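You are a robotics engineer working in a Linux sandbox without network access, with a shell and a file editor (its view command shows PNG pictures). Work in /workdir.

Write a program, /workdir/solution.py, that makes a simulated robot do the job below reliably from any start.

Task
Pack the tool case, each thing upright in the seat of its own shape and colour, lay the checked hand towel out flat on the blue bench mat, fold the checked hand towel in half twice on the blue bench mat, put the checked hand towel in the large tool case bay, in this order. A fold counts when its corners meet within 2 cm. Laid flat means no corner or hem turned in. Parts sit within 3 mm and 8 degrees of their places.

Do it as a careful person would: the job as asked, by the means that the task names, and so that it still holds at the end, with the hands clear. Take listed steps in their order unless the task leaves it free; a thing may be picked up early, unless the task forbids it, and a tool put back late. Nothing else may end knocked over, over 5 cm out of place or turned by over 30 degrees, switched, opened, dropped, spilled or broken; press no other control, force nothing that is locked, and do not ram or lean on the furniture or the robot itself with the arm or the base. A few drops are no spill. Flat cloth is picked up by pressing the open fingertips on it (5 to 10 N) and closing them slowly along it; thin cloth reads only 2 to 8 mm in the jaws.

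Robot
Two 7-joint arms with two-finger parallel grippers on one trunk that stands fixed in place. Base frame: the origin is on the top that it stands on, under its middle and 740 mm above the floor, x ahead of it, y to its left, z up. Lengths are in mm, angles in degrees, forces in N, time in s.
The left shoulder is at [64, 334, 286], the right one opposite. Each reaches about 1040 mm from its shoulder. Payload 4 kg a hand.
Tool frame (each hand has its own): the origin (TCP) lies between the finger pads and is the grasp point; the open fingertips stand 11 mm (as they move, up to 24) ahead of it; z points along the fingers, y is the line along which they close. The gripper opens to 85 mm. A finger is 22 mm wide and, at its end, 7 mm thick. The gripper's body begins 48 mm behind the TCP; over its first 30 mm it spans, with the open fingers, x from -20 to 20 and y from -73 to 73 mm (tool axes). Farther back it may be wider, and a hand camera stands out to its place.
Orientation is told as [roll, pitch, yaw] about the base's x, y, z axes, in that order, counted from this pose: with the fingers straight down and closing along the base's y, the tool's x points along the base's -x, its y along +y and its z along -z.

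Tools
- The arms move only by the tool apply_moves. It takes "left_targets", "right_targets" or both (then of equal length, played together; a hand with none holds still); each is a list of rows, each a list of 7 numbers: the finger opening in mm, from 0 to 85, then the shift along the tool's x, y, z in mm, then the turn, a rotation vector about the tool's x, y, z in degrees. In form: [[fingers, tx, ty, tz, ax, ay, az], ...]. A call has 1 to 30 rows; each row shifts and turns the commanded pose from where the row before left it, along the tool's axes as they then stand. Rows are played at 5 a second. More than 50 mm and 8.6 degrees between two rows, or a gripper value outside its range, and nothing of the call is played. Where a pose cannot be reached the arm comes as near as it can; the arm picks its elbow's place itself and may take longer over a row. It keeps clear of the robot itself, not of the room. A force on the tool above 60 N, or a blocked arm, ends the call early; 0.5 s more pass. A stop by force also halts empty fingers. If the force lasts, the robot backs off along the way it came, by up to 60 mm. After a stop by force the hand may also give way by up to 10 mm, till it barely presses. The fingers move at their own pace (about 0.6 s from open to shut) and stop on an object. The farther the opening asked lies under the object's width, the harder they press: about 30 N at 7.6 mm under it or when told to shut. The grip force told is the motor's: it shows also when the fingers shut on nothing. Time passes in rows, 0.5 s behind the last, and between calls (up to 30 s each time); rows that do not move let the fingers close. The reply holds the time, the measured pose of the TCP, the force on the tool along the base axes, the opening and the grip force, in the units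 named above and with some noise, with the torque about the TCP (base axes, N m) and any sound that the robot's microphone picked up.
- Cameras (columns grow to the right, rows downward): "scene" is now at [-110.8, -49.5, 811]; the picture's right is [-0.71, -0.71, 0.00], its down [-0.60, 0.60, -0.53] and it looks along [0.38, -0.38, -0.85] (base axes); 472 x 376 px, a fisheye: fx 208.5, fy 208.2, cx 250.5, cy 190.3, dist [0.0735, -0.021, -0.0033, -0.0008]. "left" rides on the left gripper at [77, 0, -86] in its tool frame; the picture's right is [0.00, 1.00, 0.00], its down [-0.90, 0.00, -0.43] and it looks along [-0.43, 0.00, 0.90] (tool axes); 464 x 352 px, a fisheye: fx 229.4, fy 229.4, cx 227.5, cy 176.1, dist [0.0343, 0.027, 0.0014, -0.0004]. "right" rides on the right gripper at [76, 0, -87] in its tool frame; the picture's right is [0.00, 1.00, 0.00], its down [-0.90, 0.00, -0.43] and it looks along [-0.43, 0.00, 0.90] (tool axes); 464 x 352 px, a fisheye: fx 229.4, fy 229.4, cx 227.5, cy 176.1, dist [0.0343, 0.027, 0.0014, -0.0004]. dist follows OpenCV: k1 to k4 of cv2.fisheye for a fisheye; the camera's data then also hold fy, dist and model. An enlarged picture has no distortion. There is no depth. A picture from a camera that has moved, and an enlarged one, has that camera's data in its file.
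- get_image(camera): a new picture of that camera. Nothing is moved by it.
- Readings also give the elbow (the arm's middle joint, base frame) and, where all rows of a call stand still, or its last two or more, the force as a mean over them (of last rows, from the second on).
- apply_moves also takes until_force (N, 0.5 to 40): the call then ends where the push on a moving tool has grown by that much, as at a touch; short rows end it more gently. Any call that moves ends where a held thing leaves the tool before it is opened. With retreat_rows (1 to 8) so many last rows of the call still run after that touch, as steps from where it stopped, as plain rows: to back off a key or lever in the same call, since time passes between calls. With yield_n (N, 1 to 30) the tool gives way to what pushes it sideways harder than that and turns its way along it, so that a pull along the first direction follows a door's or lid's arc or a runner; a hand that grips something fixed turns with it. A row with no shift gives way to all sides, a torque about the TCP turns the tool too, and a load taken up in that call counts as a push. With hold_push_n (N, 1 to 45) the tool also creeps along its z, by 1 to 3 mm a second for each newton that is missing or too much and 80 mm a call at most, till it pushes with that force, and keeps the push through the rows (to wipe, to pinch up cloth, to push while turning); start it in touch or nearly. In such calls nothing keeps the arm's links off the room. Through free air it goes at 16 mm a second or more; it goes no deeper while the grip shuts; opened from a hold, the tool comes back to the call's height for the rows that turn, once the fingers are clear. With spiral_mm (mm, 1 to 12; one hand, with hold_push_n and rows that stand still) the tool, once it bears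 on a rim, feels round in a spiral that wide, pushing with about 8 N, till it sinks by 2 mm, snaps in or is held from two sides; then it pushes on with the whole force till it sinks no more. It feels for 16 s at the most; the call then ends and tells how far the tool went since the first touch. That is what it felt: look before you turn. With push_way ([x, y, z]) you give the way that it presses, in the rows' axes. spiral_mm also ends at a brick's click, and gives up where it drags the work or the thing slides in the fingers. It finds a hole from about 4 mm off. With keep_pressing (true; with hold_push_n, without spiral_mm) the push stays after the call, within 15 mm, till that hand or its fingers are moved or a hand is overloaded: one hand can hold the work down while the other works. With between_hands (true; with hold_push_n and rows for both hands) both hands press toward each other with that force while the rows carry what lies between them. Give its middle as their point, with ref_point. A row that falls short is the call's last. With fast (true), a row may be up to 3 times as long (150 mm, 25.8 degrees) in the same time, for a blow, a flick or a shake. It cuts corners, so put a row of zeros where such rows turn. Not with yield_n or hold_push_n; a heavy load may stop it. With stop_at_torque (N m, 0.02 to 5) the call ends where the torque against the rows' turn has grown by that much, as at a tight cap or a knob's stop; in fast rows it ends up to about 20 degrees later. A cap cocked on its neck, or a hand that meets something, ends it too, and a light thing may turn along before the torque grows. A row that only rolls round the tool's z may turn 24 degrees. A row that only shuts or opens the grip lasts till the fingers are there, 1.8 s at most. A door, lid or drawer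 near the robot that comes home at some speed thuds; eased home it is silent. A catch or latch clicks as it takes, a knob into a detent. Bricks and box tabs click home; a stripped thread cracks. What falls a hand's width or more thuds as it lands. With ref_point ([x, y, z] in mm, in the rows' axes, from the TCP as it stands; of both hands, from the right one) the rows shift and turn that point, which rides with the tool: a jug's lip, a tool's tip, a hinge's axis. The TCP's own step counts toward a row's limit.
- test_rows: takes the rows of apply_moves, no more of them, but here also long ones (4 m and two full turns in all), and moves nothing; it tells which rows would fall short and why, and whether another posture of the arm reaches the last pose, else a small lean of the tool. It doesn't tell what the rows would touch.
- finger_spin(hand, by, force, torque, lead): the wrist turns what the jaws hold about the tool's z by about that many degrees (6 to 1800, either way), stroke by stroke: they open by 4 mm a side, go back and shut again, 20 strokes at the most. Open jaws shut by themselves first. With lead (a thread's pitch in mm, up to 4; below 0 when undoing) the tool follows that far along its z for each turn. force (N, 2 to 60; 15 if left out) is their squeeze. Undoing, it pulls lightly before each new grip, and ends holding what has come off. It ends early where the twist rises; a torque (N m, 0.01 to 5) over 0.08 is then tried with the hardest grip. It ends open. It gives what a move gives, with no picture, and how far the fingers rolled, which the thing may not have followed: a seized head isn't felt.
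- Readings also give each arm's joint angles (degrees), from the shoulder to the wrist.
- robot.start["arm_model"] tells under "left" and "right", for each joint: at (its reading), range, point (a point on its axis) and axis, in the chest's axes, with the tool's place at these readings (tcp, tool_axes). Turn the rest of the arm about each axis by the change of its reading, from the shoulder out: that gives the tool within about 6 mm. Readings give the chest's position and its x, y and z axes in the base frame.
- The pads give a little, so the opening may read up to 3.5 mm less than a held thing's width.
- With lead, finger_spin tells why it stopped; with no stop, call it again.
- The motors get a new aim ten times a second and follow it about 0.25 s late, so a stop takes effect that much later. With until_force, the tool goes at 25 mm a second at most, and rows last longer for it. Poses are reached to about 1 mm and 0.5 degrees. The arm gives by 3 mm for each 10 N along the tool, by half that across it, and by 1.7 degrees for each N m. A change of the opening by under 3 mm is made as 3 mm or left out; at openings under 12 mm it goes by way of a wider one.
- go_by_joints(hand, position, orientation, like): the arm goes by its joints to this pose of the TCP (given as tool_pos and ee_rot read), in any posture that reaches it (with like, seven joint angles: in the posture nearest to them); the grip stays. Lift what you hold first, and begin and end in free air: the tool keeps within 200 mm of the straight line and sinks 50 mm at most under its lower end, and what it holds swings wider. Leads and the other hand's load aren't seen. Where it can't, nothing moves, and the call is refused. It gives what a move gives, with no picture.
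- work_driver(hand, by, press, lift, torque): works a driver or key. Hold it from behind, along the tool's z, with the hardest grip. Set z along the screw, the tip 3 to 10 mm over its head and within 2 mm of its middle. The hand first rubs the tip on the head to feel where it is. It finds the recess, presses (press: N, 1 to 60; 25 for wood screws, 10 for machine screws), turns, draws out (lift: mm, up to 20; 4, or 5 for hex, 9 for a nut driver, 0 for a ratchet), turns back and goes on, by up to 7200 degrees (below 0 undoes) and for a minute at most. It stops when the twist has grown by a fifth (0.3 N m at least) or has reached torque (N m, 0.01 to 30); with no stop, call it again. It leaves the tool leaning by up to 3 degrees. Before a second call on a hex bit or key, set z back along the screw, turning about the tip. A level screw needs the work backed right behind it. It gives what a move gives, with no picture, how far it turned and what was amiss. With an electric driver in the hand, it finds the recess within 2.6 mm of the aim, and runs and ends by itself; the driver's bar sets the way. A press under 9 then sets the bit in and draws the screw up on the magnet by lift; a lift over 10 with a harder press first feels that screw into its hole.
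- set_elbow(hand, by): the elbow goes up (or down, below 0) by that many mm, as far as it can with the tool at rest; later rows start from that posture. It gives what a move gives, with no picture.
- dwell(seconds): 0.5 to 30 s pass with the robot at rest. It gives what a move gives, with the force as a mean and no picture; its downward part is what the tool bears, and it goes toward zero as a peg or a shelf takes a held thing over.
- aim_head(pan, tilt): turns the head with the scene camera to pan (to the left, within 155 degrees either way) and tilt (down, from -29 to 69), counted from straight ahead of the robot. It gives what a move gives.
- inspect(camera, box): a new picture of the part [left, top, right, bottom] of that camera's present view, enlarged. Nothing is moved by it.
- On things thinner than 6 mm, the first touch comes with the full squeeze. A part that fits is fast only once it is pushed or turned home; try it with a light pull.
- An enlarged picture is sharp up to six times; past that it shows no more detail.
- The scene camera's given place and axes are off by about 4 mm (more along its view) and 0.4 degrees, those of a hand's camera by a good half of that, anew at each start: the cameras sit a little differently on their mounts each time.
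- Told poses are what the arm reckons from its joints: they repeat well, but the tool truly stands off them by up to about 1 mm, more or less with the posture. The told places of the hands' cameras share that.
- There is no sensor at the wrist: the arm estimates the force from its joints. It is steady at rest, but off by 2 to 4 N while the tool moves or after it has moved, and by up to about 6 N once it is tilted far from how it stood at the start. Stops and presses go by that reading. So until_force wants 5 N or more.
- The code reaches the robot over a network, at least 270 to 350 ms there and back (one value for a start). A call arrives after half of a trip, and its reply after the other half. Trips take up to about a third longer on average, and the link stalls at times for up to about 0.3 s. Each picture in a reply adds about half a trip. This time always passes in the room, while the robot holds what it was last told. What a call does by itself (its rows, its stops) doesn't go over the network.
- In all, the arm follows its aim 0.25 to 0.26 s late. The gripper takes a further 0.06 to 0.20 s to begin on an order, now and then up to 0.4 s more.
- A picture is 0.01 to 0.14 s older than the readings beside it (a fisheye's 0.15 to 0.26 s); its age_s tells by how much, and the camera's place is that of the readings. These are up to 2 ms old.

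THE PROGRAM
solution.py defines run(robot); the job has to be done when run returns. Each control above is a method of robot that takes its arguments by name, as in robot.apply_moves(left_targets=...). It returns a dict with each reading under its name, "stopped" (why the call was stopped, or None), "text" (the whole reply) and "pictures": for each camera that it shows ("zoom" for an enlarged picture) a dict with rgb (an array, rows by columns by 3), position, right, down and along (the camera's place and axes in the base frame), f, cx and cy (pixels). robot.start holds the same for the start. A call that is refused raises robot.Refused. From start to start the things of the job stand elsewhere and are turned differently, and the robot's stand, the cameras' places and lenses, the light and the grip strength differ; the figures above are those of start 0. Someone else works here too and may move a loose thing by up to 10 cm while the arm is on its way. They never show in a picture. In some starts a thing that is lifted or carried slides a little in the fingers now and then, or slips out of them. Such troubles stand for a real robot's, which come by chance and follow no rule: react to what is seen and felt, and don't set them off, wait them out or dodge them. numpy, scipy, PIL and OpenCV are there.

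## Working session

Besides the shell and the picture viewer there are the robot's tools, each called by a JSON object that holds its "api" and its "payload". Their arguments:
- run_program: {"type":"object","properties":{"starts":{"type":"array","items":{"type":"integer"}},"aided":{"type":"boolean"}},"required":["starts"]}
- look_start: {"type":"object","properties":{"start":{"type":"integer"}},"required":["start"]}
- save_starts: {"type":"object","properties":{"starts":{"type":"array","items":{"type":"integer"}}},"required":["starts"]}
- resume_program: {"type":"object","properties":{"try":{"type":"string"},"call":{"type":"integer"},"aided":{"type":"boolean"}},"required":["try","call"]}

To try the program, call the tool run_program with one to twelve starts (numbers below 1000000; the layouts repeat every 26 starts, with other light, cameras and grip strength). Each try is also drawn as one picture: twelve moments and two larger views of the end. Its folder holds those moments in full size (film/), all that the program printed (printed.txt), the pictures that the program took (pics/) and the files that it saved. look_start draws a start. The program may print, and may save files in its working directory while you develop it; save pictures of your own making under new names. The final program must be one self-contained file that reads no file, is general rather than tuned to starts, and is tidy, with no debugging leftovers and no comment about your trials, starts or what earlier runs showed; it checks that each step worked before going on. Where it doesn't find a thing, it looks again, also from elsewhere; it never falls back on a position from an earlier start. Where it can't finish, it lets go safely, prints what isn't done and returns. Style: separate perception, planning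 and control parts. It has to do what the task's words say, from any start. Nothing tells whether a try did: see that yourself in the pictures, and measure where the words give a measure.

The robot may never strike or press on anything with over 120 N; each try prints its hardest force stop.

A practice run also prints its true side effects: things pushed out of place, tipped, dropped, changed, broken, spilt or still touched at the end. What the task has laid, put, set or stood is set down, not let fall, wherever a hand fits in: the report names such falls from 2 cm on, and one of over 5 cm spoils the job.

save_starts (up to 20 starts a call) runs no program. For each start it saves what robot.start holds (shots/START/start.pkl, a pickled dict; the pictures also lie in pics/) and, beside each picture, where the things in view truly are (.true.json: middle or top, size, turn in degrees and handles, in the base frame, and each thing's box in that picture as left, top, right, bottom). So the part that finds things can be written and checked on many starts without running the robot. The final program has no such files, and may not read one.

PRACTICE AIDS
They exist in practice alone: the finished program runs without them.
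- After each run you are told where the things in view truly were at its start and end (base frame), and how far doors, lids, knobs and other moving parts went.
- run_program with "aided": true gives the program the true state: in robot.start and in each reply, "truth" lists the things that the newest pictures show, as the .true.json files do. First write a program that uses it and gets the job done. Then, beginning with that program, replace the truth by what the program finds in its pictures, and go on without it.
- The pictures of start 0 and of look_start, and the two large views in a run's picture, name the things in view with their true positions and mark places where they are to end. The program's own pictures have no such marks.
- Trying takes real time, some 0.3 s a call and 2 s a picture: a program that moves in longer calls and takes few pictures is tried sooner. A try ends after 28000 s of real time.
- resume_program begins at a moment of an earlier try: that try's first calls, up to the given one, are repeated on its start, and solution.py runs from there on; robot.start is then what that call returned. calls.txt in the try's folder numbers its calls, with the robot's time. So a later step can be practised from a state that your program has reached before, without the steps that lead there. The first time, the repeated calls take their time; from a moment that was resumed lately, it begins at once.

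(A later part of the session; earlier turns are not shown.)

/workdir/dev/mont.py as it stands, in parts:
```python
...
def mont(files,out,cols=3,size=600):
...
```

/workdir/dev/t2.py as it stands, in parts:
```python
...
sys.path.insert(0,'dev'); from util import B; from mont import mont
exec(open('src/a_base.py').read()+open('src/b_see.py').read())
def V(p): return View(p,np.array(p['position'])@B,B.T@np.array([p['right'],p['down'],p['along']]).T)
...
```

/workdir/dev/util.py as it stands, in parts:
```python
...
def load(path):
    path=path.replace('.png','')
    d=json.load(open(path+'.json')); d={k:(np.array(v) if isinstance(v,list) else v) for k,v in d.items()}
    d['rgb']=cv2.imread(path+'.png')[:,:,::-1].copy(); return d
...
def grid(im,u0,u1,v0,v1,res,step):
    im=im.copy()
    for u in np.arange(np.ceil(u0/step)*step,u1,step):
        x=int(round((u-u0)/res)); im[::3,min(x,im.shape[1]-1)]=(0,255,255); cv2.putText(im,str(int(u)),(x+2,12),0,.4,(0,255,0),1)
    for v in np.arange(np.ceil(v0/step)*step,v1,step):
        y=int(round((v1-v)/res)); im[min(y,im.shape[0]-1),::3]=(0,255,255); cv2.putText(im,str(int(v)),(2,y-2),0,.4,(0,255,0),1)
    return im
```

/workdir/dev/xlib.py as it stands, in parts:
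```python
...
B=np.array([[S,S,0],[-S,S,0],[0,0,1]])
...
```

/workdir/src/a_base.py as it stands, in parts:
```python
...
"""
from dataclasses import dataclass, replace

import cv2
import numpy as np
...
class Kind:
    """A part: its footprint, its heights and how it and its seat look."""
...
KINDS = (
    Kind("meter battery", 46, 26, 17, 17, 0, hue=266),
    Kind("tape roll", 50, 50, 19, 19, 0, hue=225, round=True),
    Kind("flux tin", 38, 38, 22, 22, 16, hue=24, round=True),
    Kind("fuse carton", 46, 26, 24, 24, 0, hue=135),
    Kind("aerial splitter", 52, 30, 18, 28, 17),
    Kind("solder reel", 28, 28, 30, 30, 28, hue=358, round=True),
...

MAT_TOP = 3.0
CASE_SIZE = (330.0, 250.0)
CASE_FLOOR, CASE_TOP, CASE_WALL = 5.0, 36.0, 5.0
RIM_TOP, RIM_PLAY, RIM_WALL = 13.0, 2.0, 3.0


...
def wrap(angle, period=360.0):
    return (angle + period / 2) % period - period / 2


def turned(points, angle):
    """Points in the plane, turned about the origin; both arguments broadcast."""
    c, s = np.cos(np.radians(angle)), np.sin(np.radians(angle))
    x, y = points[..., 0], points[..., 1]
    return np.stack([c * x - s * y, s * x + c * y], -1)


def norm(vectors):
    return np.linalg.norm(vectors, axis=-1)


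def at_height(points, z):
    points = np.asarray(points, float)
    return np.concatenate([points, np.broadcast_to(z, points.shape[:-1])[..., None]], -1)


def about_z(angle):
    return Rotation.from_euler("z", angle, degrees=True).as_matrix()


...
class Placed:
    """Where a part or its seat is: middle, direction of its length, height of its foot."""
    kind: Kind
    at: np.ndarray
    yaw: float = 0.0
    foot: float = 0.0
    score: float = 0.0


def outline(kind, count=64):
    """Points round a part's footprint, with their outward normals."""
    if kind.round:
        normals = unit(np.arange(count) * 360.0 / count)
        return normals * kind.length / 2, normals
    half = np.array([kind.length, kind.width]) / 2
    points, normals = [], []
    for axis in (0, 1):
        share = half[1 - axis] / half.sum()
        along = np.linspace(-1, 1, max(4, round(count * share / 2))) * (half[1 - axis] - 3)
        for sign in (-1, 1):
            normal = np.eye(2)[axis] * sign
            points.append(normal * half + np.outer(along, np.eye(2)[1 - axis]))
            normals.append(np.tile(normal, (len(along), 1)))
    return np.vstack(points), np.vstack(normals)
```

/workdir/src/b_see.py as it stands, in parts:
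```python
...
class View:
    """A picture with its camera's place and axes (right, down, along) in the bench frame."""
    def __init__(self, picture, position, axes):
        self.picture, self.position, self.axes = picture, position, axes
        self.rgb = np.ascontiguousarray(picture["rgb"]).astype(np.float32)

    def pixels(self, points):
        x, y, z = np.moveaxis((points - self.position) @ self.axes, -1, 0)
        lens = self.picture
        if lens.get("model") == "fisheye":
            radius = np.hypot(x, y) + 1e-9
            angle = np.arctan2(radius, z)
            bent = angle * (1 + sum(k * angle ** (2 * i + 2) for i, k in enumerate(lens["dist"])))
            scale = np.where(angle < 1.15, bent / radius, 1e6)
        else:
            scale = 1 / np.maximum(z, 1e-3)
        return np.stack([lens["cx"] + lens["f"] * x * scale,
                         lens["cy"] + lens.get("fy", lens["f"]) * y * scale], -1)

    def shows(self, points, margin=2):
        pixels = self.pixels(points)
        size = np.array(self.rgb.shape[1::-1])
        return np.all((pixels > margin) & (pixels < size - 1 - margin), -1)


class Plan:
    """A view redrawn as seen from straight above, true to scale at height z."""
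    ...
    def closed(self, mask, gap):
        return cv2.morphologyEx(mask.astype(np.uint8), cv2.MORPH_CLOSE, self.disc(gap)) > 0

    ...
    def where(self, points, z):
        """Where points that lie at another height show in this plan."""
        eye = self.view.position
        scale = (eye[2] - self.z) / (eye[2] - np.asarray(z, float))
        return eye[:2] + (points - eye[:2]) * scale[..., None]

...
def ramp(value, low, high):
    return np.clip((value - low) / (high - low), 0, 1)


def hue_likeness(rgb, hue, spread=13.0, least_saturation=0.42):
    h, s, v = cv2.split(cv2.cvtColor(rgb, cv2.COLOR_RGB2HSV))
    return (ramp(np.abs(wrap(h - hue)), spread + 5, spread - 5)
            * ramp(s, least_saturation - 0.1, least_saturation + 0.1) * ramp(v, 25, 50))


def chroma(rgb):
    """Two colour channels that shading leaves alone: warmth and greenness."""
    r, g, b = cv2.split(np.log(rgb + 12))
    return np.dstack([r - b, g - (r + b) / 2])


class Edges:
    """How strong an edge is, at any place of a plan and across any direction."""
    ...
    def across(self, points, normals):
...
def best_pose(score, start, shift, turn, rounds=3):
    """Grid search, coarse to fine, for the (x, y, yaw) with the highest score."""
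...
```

View /workdir/view/a.png

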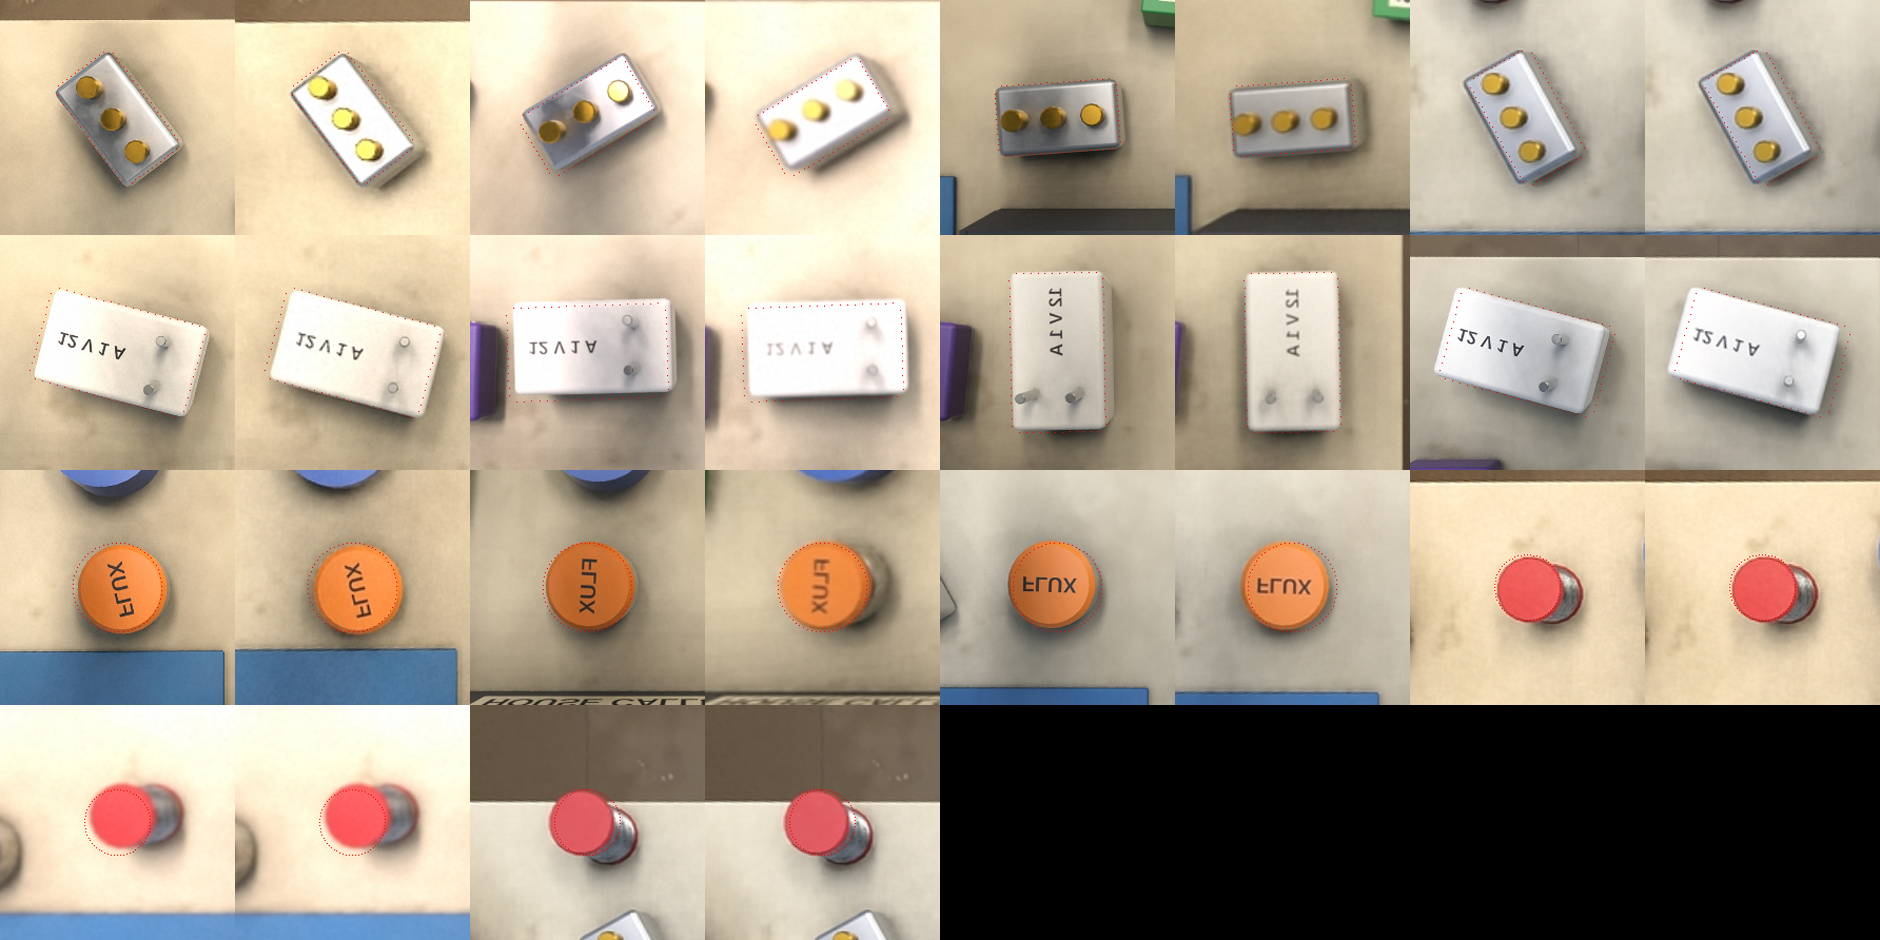

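```bash
cd /workdir; python3 - <<'E'
s=open('src/a_base.py').read()
s=s.replace('''MAT_TOP = 3.0
CASE_SIZE = (330.0, 250.0)
CASE_FLOOR, CASE_TOP, CASE_WALL = 5.0, 36.0, 5.0
RIM_TOP, RIM_PLAY, RIM_WALL = 13.0, 2.0, 3.0
''','''MAT = Kind("bench mat", 456, 336, 3, 3, 0, hue=207)
CASE = Kind("tool case", 330, 250, 36, 36, 0)
CASE_FLOOR, CASE_WALL, BAY_LENGTH = 5.0, 5.0, 172.0
RIM_TOP, RIM_PLAY, RIM_WALL = 13.0, 2.0, 3.0
''')
s=s.replace('''    score: float = 0.0

''','''    score: float = 0.0

    def outward(self, points):
        """From the thing's own axes to the bench's."""
        return self.at + turned(np.asarray(points, float), self.yaw)

    def inward(self, points):
        return turned(points - self.at, -self.yaw)

    def beyond(self, points):
        """How far points in the plane lie outside the footprint; below 0 inside."""
        local = self.inward(points)
        if self.kind.round:
            return norm(local) - self.kind.length / 2
        over = np.abs(local) - np.array([self.kind.length, self.kind.width]) / 2
        return norm(np.maximum(over, 0)) + np.minimum(over.max(-1), 0)

''',1)
s+='''

@dataclass(frozen=True, eq=False)
class Pose:
    """A hand's pose and opening.

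    psi is the way that the hand's camera looks; it is not wrapped, so it also tells how
    far the wrist is wound. lean is the way and the angle of the fingers off straight down.
    """
    at: np.ndarray
    psi: float
    lean: np.ndarray = (0.0, 0.0)
    grip: float = 85.0

    @staticmethod
    def of(vector):
        return Pose(vector[:3], vector[3], vector[4:6], vector[6])

    def vector(self):
        return np.array([*self.at, self.psi, *self.lean, self.grip], float)

    def axes(self):
        tilt = Rotation.from_rotvec([self.lean[1], -self.lean[0], 0], degrees=True).as_matrix()
        return tilt @ about_z(self.psi) @ FINGERS_DOWN

    def but(self, z=None, **changes):
        pose = replace(self, **changes)
        return pose if z is None else replace(pose, at=at_height(pose.at[:2], z))

    def shifted(self, x=0.0, y=0.0, z=0.0):
        return self.but(at=np.add(self.at, [x, y, z]))

    def backed(self, distance):
        return self.but(at=self.at - distance * self.axes()[:, 2])

    def carried(self, source, target, turn):
        """The pose that takes what is held from one foot point to another, upright."""
        return self.but(at=target + about_z(turn) @ (self.at - source), psi=self.psi + turn,
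                        lean=turned(np.asarray(self.lean, float), turn))


FINGERS_DOWN = np.diag([-1.0, 1.0, -1.0])


def tip_reach(opening):
    """How far the fingertips stand ahead of the TCP: they swing forward as they close."""
    return 11 + 0.93 * (np.sqrt(57.15 ** 2 - (opening / 2 - 5) ** 2) - 43.1)
'''
open('src/a_base.py','w').write(s)
E
cat > src/c_things.py <<'E'


# =============================================================================
# Perception: mat, case, seats and parts
# =============================================================================

def brightness(rgb):
    return np.log(rgb.max(-1) + 12)


def bench_warmth(plan):
    """The warmth of the bare bench in this picture's light."""
    small = plan.view.rgb[::4, ::4]
    warmth, light = chroma(small)[..., 0], brightness(small)
    bare = (light > np.percentile(light, 90) - 0.45) & (warmth > -0.05) & (warmth < 0.5)
    return np.percentile(warmth[bare], 55) if bare.mean() > 0.03 else 0.2


def likeness(plan, kind):
    """0 to 1 for each cell of a plan: how much it has the colour of this kind of thing."""
    rgb = plan.blur(plan.rgb, max(0.7, plan.step * 0.6))
    light = brightness(rgb) - np.percentile(brightness(plan.view.rgb[::4, ::4]), 95)
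    if kind is CASE:
        return ramp(light, -0.55, -0.8) * ramp(np.abs(chroma(rgb)[..., 0] + 0.08), 0.4, 0.28)
    if kind.hue is not None:
        like = hue_likeness(rgb, kind.hue, least_saturation=0.55 if 10 < kind.hue < 60 else 0.4)
        return like * ramp(light, -0.65, -0.45) if 10 < kind.hue < 35 else like
    cooler = bench_warmth(plan) - chroma(rgb)[..., 0]
    plain = ramp(np.ptp(rgb, axis=-1) / (rgb.max(-1) + 1), 0.32, 0.24)
    return ramp(cooler, 0.015, 0.06) * plain * ramp(light, -0.9, -0.6)


def matches(plan, inside, kind, outside=None, count=3):
    """The places where a footprint is best filled with `inside` and ringed by `outside`."""
    outside = 1 - inside if outside is None else outside
    ring_width = max(6.0, 0.08 * kind.width)
    reach = int((np.hypot(kind.length, kind.width) / 2 + ring_width) / plan.step) + 1
    cells = plan.step * np.stack(np.meshgrid(*[np.arange(-reach, reach + 1)] * 2), -1)
    inside = (inside * plan.seen).astype(np.float32)
    outside = np.where(plan.seen, outside, 0.5).astype(np.float32)
    yaws = np.zeros(1) if kind.round else np.arange(0.0, 180.0, 10.0 if kind in KINDS else 5.0)
    best, best_yaw = np.full(inside.shape, -np.inf), np.zeros(inside.shape)
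    for yaw in yaws:
        beyond = Placed(kind, np.zeros(2), yaw).beyond(cells)
        core, ring = beyond < 0, (beyond > 1) & (beyond < 1 + ring_width)
        score = sum(cv2.filter2D(image, -1, (shape / shape.sum()).astype(np.float32),
                                 borderType=cv2.BORDER_CONSTANT)
                    for image, shape in ((inside, core), (outside, ring))) - 1
        best_yaw[score > best] = yaw
        best = np.maximum(best, score)
    found = []
    for _ in range(count):
        cell = np.unravel_index(np.argmax(best), best.shape)
        if best[cell] < 0.15:
            break
        found.append(Placed(kind, plan.grid[cell], best_yaw[cell], score=float(best[cell])))
        best[norm(plan.grid - plan.grid[cell]) < kind.width] = -np.inf
    return found


def fit_outline(plan, channels, guess, edge_points, shift, turn, sigma):
    """Move a guess until the edges that it should show lie on the plan's edges."""
    points, normals = outline(guess.kind)
    pose = np.r_[guess.at, guess.yaw]
    turn = 0 if guess.kind.round else turn
    for blur, reach in ((max(sigma, shift / 3), 1.0), (sigma, 0.25)):
        edges = Edges(plan, channels, blur)

        def score(poses):
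            ways = turned(normals, poses[:, 2:])
            ring = poses[:, None, :2] + turned(points, poses[:, 2:])
            return np.mean([edges.across(shown, ways).mean(-1) for shown in edge_points(ring, ways)], 0)

        pose, value = best_pose(score, pose, shift * reach, turn * reach)
    return replace(guess, at=pose[:2], yaw=pose[2], score=value)


def fit_thing(view, guess, shift=6.0, turn=10.0):
    """The exact place of an upright thing, from the outline of its top and its foot."""
    kind = guess.kind
    top, low = guess.foot + kind.body, guess.foot + kind.coloured_from
    step = max(0.4, kind.length / 350)
    plan = Plan(view, guess.at, np.hypot(kind.length, kind.width) + 2 * shift + 50, top, step)

    def edge_points(ring, ways):
        facing = np.sum((view.position[:2] - ring) * ways, -1) > 0
        if kind.hue is None:
            return ring, plan.where(ring, np.where(facing, guess.foot, top))
        return (plan.where(ring, np.where(facing, low, top)),)

    if kind.hue is None:
        channels = np.dstack([chroma(plan.rgb) / 0.08, brightness(plan.rgb) / 0.15])
    else:
        channels = np.dstack([chroma(plan.rgb) / 0.3, brightness(plan.rgb) / 1.5])
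    return fit_outline(plan, channels, guess, edge_points, shift, turn, max(0.7, 1.5 * step))


def gold_share(view, part):
    """How much of a part's top is gold: the splitter's posts tell it from other pale things."""
    plan = Plan(view, part.at, part.kind.length + 10, part.foot + part.kind.body + 5, 1.0)
    return hue_likeness(plan.rgb, 48, 16, 0.5)[part.beyond(plan.grid) < 0].mean()


def find_part(view, kind, middle, size, foot_at, ruled_out=lambda part: False):
    """The best sight of this part in a stretch of the bench, or None."""
    plan = Plan(view, middle, size, foot_at(middle) + kind.body, 1.5)
    inside = likeness(plan, kind)
    has_posts = kind.name == "aerial splitter"
    if has_posts:
        inside = np.maximum(inside, hue_likeness(plan.rgb, 48, 16, 0.5))
    best = None
    for rough in matches(plan, inside, kind):
        rough.foot = foot_at(rough.at)
        if not view.shows(at_height(rough.outward(outline(kind, 16)[0]), plan.z)).all():
            continue
        part = fit_thing(view, rough, shift=9.0, turn=15.0)
        if kind.hue is None and has_posts != (0.05 < gold_share(view, part) < 0.4):
            continue
        part.score = (part.score + rough.score) / 2
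        if part.score > 0.4 and not ruled_out(part) and (best is None or part.score > best.score):
            best = part
    return best


def find_large(view, kind, middle, size):
    """The mat or the case, roughly, from a wide picture."""
    plan = Plan(view, middle, size, kind.height * 0.7, 6.0)
    inside = likeness(plan, kind)
    if kind is CASE:
        inside = plan.closed(inside > 0.5, 66).astype(np.float32)
    found = matches(plan, inside, kind, count=1)
    return found[0] if found and found[0].score > 0.4 else None


def fit_seat(view, guess, shift=4.0, turn=4.0):
    """The exact place of an empty seat, from its coloured patch; the rim hides a little of it."""
    plan = Plan(view, guess.at, guess.kind.length * 1.2 + 2 * shift + 20, CASE_FLOOR, 0.4)

    def edge_points(ring, ways):
        patch, rim = ring + 0.5 * ways, plan.where(ring + RIM_PLAY * ways, RIM_TOP)
        hidden = np.sum((rim - patch) * ways, -1, keepdims=True) < 0
        return (np.where(hidden, rim, patch),)

    channels = np.dstack([chroma(plan.rgb) / 0.3, np.sqrt(plan.rgb.max(-1)) / 3.5])
    return fit_outline(plan, channels, guess, edge_points, shift, turn, 0.8)


def find_seats(view, case):
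    """The empty seats that this view shows, by their colours and sizes."""
    plan = Plan(view, case.at, CASE.length + 90, CASE_FLOOR, 1.5)
    light = brightness(plan.rgb)
    within = case.beyond(plan.grid) < 5
    lifted = light - np.median(light[within & plan.seen])
    pale = ramp(lifted, 0.35, 0.6) * ramp(np.ptp(plan.rgb, axis=-1) / (plan.rgb.max(-1) + 1), 0.35, 0.25)
    seats = {}
    for kind in KINDS:
        inside = within * (pale if kind.hue is None else hue_likeness(plan.rgb, kind.hue))
        for rough in matches(plan, inside, kind, count=1):
            if rough.score > 0.7:
                seats[kind] = replace(fit_seat(view, rough, 5.0, 8.0), foot=CASE_FLOOR)
    return seats


def mount_error(sights):
    """How the camera sits off its told place, and the seats' middles, from several views of them.

    sights is a list of (view, seats). The error is a shift and a turn in the camera's axes.
    """
    kinds = [kind for kind in KINDS if any(kind in seats for _, seats in sights)]

    def middles(error):
        found = {kind: [] for kind in kinds}
        for view, seats in sights:
            moved = view.corrected(error)
            for kind, seat in seats.items():
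                ray = moved.axes @ view.axes.T @ (at_height(seat.at, CASE_FLOOR) - view.position)
                found[kind].append((moved.position + ray * (CASE_FLOOR - moved.position[2]) / ray[2])[:2])
        return {kind: np.array(points) for kind, points in found.items()}

    def misfit(error):
        scatter = [(points - points.mean(0)).ravel() / 0.4 for points in middles(error).values()]
        return np.concatenate(scatter + [error[:3] / 2.5, error[3:] / 0.25])

    error = least_squares(misfit, np.zeros(6), loss="soft_l1", f_scale=1.5).x
    return error, {kind: np.median(points, 0) for kind, points in middles(error).items()}


class Case:
    """The tool case and its seats; its own first axis runs from the large bay to the seats."""

    def __init__(self, body, seats):
        toward_seats = body.inward(np.mean([seat.at for seat in seats.values()], 0))[0]
        self.body = replace(body, yaw=wrap(body.yaw + (180 if toward_seats < 0 else 0)))
        self.layout = {kind: (self.body.inward(seat.at), 90 * round((seat.yaw - body.yaw) / 90))
                       for kind, seat in seats.items()}

    def seat(self, kind):
        at, yaw = self.layout[kind]
        return Placed(kind, self.body.outward(at), self.body.yaw + yaw, CASE_FLOOR)

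    def seats_middle(self):
        return np.mean([self.seat(kind).at for kind in self.layout], 0)

    def bay_middle(self):
        return self.body.outward([CASE_WALL + (BAY_LENGTH - CASE.length) / 2, 0])

    def walls(self):
        side = Kind("wall", CASE.length, CASE_WALL, CASE.height, CASE.height, 0)
        end = replace(side, length=CASE_WALL, width=CASE.width)
        x, y = (CASE.length - CASE_WALL) / 2, (CASE.width - CASE_WALL) / 2
        places = ((side, 0, y), (side, 0, -y), (end, x, 0), (end, -x, 0), (end, BAY_LENGTH + CASE_WALL - x, 0))
        return [Placed(kind, self.body.outward([x, y]), self.body.yaw) for kind, x, y in places]
E
python3 - <<'E'
s=open('/workdir/src/b_see.py').read()
s=s.replace('''    def pixels(self, points):''','''    def corrected(self, error):
        turn = Rotation.from_rotvec(error[3:], degrees=True).as_matrix()
        return View(self.picture, self.position + self.axes @ error[:3], self.axes @ turn)

    def pixels(self, points):''')
s=s.replace('''        self.rgb = np.ascontiguousarray(picture["rgb"]).astype(np.float32)
''','''
    @cached_property
    def rgb(self):
        return np.ascontiguousarray(self.picture["rgb"], np.float32)
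''')
open('/workdir/src/b_see.py','w').write(s)
s=open('/workdir/src/a_base.py').read()
s=s.replace("from dataclasses import dataclass, replace\n","from dataclasses import dataclass, replace\nfrom functools import cached_property\n")
open('/workdir/src/a_base.py','w').write(s)
E
cat > dev/lib.py <<'E'
import sys,pickle,glob,json,time,numpy as np,cv2
sys.path.insert(0,'/workdir/dev'); from util import B,load; from mont import mont
exec(''.join(open(f).read() for f in sorted(glob.glob('/workdir/src/*.py'))))
np.set_printoptions(precision=2,suppress=True,linewidth=200)
def V(p): return View(p,np.array(p['position'])@B,B.T@np.array([p['right'],p['down'],p['along']]).T)
def truth(T,k):
    t=T[k.name]; return np.r_[(np.array(t['centre'])@B)[:2],t['yaw']+45+(90 if k.name=='fuse carton' else 0)]
def u8(a): return np.clip(a,0,255).astype(np.uint8)[:,:,::-1].copy()
E
cat > dev/t3.py <<'E'
from lib import *
for s in (6,2,13,21):
    d,T=pickle.load(open(f'runs/014_start{s}/data.pkl','rb'))
    vs=[V(p) for p,q in d]
    case=Placed(CASE,np.array([840,15.6]),0)
    t=time.time(); S=[(v,find_seats(v,case)) for v in vs[3:5]]; print('seats t',time.time()-t)
    for v,se in S: print(' '.join(f"{k.name.split()[1]} {p.at[0]:.1f},{p.at[1]:.1f},{wrap(p.yaw,90):.1f}({p.score:.2f})" for k,p in se.items()))
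    for k in KINDS:
        tr=truth(T,k); o=[]
        t=time.time()
        for i,(v,(p,q)) in enumerate(zip(vs,d)):
            if i in (3,4): continue
            f=find_part(v,k,q[:2],(360,240) if i<3 else 150,lambda a:0.0,lambda p:case.beyond(p.at)<0)
            if f: o.append(f"{i}:{f.at[0]-tr[0]:.1f},{f.at[1]-tr[1]:.1f},{0 if k.round else wrap(f.yaw-tr[2],180):.1f}({f.score:.2f})")
        print('  ',k.name,round(tr[0]),*o,f't{time.time()-t:.1f}')
E
python3 dev/t3.py
cat > dev/t4.py <<'E'
from lib import *
for s in range(26):
    p=load(f'shots/{s}/pics/000_scene.png'); v=V(p)
    t=time.time(); m=find_large(v,MAT,(0,0),2000); c=find_large(v,CASE,(400,0),1600)
    print(s,m and (m.at,m.yaw,round(m.score,2)),c and (c.at,c.yaw,round(c.score,2)),round(time.time()-t,1))
E
python3 dev/t4.py
```

```text
seats t 3.2580461502075195
roll 966.5,30.9,0.0(0.59) tin 969.2,-29.1,0.0(0.68) carton 975.0,97.8,-0.4(0.56) splitter 900.9,31.9,-0.6(0.45) reel 969.0,-77.6,0.0(0.64) finder 906.6,92.5,-0.3(0.70) adaptor 900.6,-66.3,0.0(0.56)
roll 966.2,30.7,0.0(0.60) tin 969.0,-30.3,0.0(0.68) carton 974.6,97.6,-0.3(0.56) splitter 899.8,34.2,-0.4(0.47) finder 905.5,91.9,-0.2(0.69)
   meter battery 858 1:1.8,0.8,-0.4(0.40) 9:0.9,1.0,-0.3(0.49) t1.0
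   tape roll 602 0:0.9,0.8,0.0(0.40) 8:0.0,0.9,0.0(0.57) t0.3
   flux tin 611 0:2.3,1.1,0.0(0.83) 1:0.9,2.3,0.0(0.75) 5:1.8,0.7,0.0(0.83) t0.2
   fuse carton 779 1:1.4,1.3,-0.6(0.41) 7:1.2,0.3,-0.4(0.49) t0.7
   aerial splitter 702 1:-0.3,1.2,0.3(0.74) 6:-0.2,0.7,0.1(0.71) t1.5
   solder reel 531 0:0.9,0.9,0.0(0.82) t0.1
   signal finder 419 t0.7
   power adaptor 977 1:-199.4,-44.4,-15.1(0.43) 2:2.0,0.5,-0.7(0.83) 10:1.6,0.3,-0.8(0.80) t1.4
seats t 2.229654312133789
roll 966.4,28.7,0.0(0.59) tin 969.7,-31.4,0.0(0.68) carton 974.5,95.6,0.1(0.53) splitter 900.9,29.4,-0.1(0.43) reel 969.9,-79.9,0.0(0.63) finder 905.9,89.6,0.1(0.68) adaptor 901.2,-71.1,0.1(0.51)
roll 966.1,28.4,0.0(0.58) tin 969.4,-32.3,0.0(0.67) carton 974.2,95.0,0.0(0.54) splitter 899.9,28.3,0.1(0.44) finder 905.4,89.0,0.0(0.67)
   meter battery 921 9:1.8,-2.7,0.1(0.50) t0.7
   tape roll 822 1:2.0,-2.3,0.0(0.45) 8:1.5,-2.8,0.0(0.55) t0.4
   flux tin 412 t0.1
   fuse carton 774 7:1.5,-2.8,-0.2(0.46) t0.7
   aerial splitter 682 1:4.0,3.7,0.3(0.63) 5:-98.2,-1.0,-31.4(0.55) 6:0.9,-2.5,0.4(0.71) t1.8
   solder reel 493 0:2.0,-2.8,0.0(0.79) t0.1
   signal finder 581 0:2.1,-3.0,-0.1(0.42) 5:2.3,-3.3,0.1(0.55) t0.9
   power adaptor 989 0:-330.8,-45.0,-1.5(0.43) 1:-315.7,-46.4,-1.5(0.43) 2:2.2,-2.0,0.5(0.77) 10:2.2,-2.4,0.6(0.80) t1.6
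seats t 2.9186487197875977
roll 965.4,30.4,0.0(0.59) tin 968.5,-29.8,0.0(0.68) carton 973.6,97.6,0.1(0.55) splitter 899.7,31.0,0.0(0.41) reel 968.6,-78.3,0.0(0.63) finder 904.9,91.8,0.0(0.69) adaptor 899.9,-67.4,-0.1(0.51)
roll 966.4,30.6,0.0(0.58) tin 969.5,-30.2,0.0(0.67) carton 974.5,97.1,0.0(0.55) splitter 900.2,33.7,0.0(0.44) reel 968.3,-77.4,0.0(0.56) finder 905.7,91.2,0.1(0.68)
   meter battery 933 10:0.2,-0.2,-0.3(0.49) t0.7
   tape roll 838 1:0.7,-0.6,0.0(0.48) 2:-1.1,-0.9,0.0(0.47) 9:-0.9,-0.2,0.0(0.59) t0.2
   flux tin 834 1:0.9,0.1,0.0(0.84) 2:-0.1,-0.4,0.0(0.77) 6:0.8,-0.6,0.0(0.84) t0.2
   fuse carton 757 8:0.3,-0.9,0.0(0.50) t0.7
   aerial splitter 707 0:-3.2,1.8,0.1(0.50) 1:-0.6,1.0,0.4(0.73) 7:0.1,0.1,-0.2(0.74) t1.8
   solder reel 433 0:-0.4,0.5,0.0(0.76) t0.1
   signal finder 584 0:0.4,-0.3,-0.4(0.60) 5:0.2,-0.8,-0.3(0.61) t0.8
   power adaptor 998 2:0.1,-0.6,-0.1(0.86) 5:-408.3,-17.2,-24.3(0.48) 11:0.0,-0.8,0.0(0.80) t1.4
seats t 2.296196222305298
roll 961.1,29.6,0.0(0.58) tin 964.4,-29.6,0.0(0.67) carton 969.1,96.3,0.0(0.54) splitter 896.1,30.3,0.2(0.38) reel 964.5,-77.6,0.0(0.62) finder 901.1,90.4,0.2(0.69) adaptor 896.5,-67.1,0.0(0.52)
roll 960.8,31.3,0.0(0.52) tin 965.6,-25.9,0.0(0.63) carton 970.0,98.0,0.0(0.54) splitter 899.2,35.3,0.3(0.48) reel 965.9,-73.4,0.0(0.62) finder 902.3,92.0,0.1(0.69)
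   meter battery 950 2:-3.8,-0.9,1.1(0.52) 8:-3.2,-1.1,0.4(0.52) t0.7
   tape roll 865 1:-3.2,-0.6,0.0(0.58) 2:-3.2,-1.6,0.0(0.51) 7:-3.8,-1.9,0.0(0.58) t0.4
   flux tin 613 0:-3.3,-0.7,0.0(0.74) 1:-2.4,-1.1,0.0(0.71) 5:-2.9,-1.3,0.0(0.75) t0.2
   fuse carton 716 6:-3.3,-1.4,-0.1(0.51) t0.7
   aerial splitter 537 0:-3.4,-0.1,0.4(0.71) t1.3
   solder reel 519 0:-2.8,-0.3,0.0(0.79) t0.1
   signal finder 423 t0.5
   power adaptor 990 2:-3.9,-0.7,0.1(0.78) 9:-3.0,-0.8,0.3(0.74) t1.1
0 (array([428.,  56.]), np.float64(0.0), 1.0) (array([776.,  16.]), np.float64(90.0), 0.62) 1.1
1 (array([428.,  56.]), np.float64(0.0), 0.99) (array([818.,  28.]), np.float64(0.0), 0.65) 0.7
2 (array([434.,  44.]), np.float64(0.0), 0.99) (array([830.,  10.]), np.float64(0.0), 0.69) 0.7
3 (array([422.,  50.]), np.float64(0.0), 0.98) (array([818.,  22.]), np.float64(0.0), 0.69) 0.7
4 (array([422.,  38.]), np.float64(0.0), 0.97) (array([818.,   4.]), np.float64(0.0), 0.68) 0.7
5 (array([434.,  38.]), np.float64(0.0), 0.99) (array([830.,  10.]), np.float64(0.0), 0.63) 0.7
6 (array([428.,  56.]), np.float64(0.0), 0.98) (array([818.,  28.]), np.float64(0.0), 0.7) 0.7
7 (array([434.,  50.]), np.float64(0.0), 1.0) (array([830.,  22.]), np.float64(0.0), 0.67) 0.7
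8 (array([434.,  50.]), np.float64(0.0), 0.99) (array([788., -14.]), np.float64(90.0), 0.7) 0.8
9 (array([428.,  44.]), np.float64(0.0), 0.99) (array([824.,  16.]), np.float64(0.0), 0.65) 0.7
10 (array([422.,  50.]), np.float64(0.0), 0.99) (array([770., -14.]), np.float64(90.0), 0.64) 0.8
11 (array([434.,  44.]), np.float64(0.0), 1.0) (array([830.,  16.]), np.float64(0.0), 0.66) 0.7
12 (array([422.,  56.]), np.float64(0.0), 1.0) (array([812.,  28.]), np.float64(0.0), 0.79) 0.8
13 (array([422.,  56.]), np.float64(0.0), 0.99) (array([818.,  34.]), np.float64(0.0), 0.65) 0.7
14 (array([128.,  50.]), np.float64(0.0), 0.87) (array([506.,  22.]), np.float64(0.0), 0.65) 0.7
15 (array([428.,  44.]), np.float64(0.0), 0.98) (array([824.,  10.]), np.float64(0.0), 0.72) 0.7
16 (array([416.,  44.]), np.float64(0.0), 0.95) (array([806.,  10.]), np.float64(0.0), 0.69) 1.0
17 (array([428.,  50.]), np.float64(0.0), 0.99) (array([830.,  16.]), np.float64(0.0), 0.63) 1.1
18 (array([428.,  56.]), np.float64(0.0), 0.99) (array([818.,  28.]), np.float64(0.0), 0.69) 0.8
19 (array([434.,  56.]), np.float64(0.0), 0.99) (array([830.,  28.]), np.float64(0.0), 0.67) 0.7
20 (array([428.,  44.]), np.float64(0.0), 0.97) (array([824.,  16.]), np.float64(0.0), 0.7) 0.7
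21 (array([428.,  56.]), np.float64(0.0), 1.0) (array([824.,  34.]), np.float64(0.0), 0.68) 0.7
22 (array([428.,  44.]), np.float64(0.0), 1.0) (array([824.,  16.]), np.float64(0.0), 0.72) 0.7
23 (array([422.,  44.]), np.float64(0.0), 0.95) (array([824.,  16.]), np.float64(0.0), 0.69) 0.7
24 (array([416.,  50.]), np.float64(0.0), 0.97) (array([764., -20.]), np.float64(90.0), 0.64) 0.7
25 (array([428.,  50.]), np.float64(0.0), 0.99) (array([818.,  22.]), np.float64(0.0), 0.63) 0.7
```

```bash
cd /workdir; cat > dev/t5.py <<'E'
from lib import *
ims=[]
for s in (6,21):
    d,T=pickle.load(open(f'runs/014_start{s}/data.pkl','rb'))
    for i in (3,4):
        v=V(d[i][0]); print(v.position)
        pl=Plan(v,(925,10),(150,100),5,.17); ims.append(u8(np.sqrt(pl.rgb)*17))
        for name,c in (('bat',(898,-15)),('fin',(904,90)),('gr',(972,96)),('bl',(963,30)),('or',(966,-30)),('red',(966,-78))):
            print(name,cv2.cvtColor(Plan(v,c,10,5,1).rgb,cv2.COLOR_RGB2HSV).mean((0,1)),end=' ')
        print()
    for k in KINDS:
        tr=truth(T,k)
        vs=[V(p) for p,q in d]; vs=[v for v in vs if v.shows(at_height(tr[:2],20),40)]
        if vs and k.hue:
            h=cv2.cvtColor(Plan(vs[-1],tr[:2],k.width*.95,k.body,1).rgb,cv2.COLOR_RGB2HSV); m=h[...,1]>.45
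            print(k.name,np.median(h[m],0))
mont(ims,'view/a.png',2,900)
E
python3 dev/t5.py
```

```text
[953.82  15.06 255.3 ]
bat [269.65   0.42 136.2 ] fin [ 44.06   0.78 213.01] gr [129.6    0.55 108.05] bl [222.49   0.61 156.93] or [ 24.1    0.73 222.34] red [  8.69   0.67 167.65] 
[963.01  52.68 206.  ]
bat [270.01   0.41 145.31] fin [ 43.95   0.78 224.57] gr [128.64   0.53 138.95] bl [222.33   0.59 181.3 ] or [ 24.04   0.72 239.12] red [  1.64   0.66 181.1 ] 
meter battery [266.13   0.46 128.08]
tape roll [222.63   0.54 160.94]
flux tin [ 24.23   0.72 230.27]
fuse carton [130.46   0.56 127.77]
solder reel [  1.46   0.62 239.79]
[956.64  12.66 255.1 ]
bat [257.25   0.47 145.05] fin [ 47.12   0.73 189.08] gr [140.21   0.58 102.12] bl [223.55   0.68 163.76] or [ 23.51   0.68 199.14] red [357.44   0.63 151.23] 
[966.19  50.91 204.8 ]
bat [257.24   0.47 158.59] fin [ 47.07   0.72 206.6 ] gr [139.13   0.57 137.76] bl [223.45   0.66 194.88] or [ 23.41   0.67 220.88] red [357.34   0.62 166.25] 
meter battery [256.01   0.5  137.05]
tape roll [224.25   0.63 169.56]
flux tin [ 23.75   0.67 207.06]
fuse carton [139.96   0.55 137.96]
solder reel [356.78   0.59 224.67]
```

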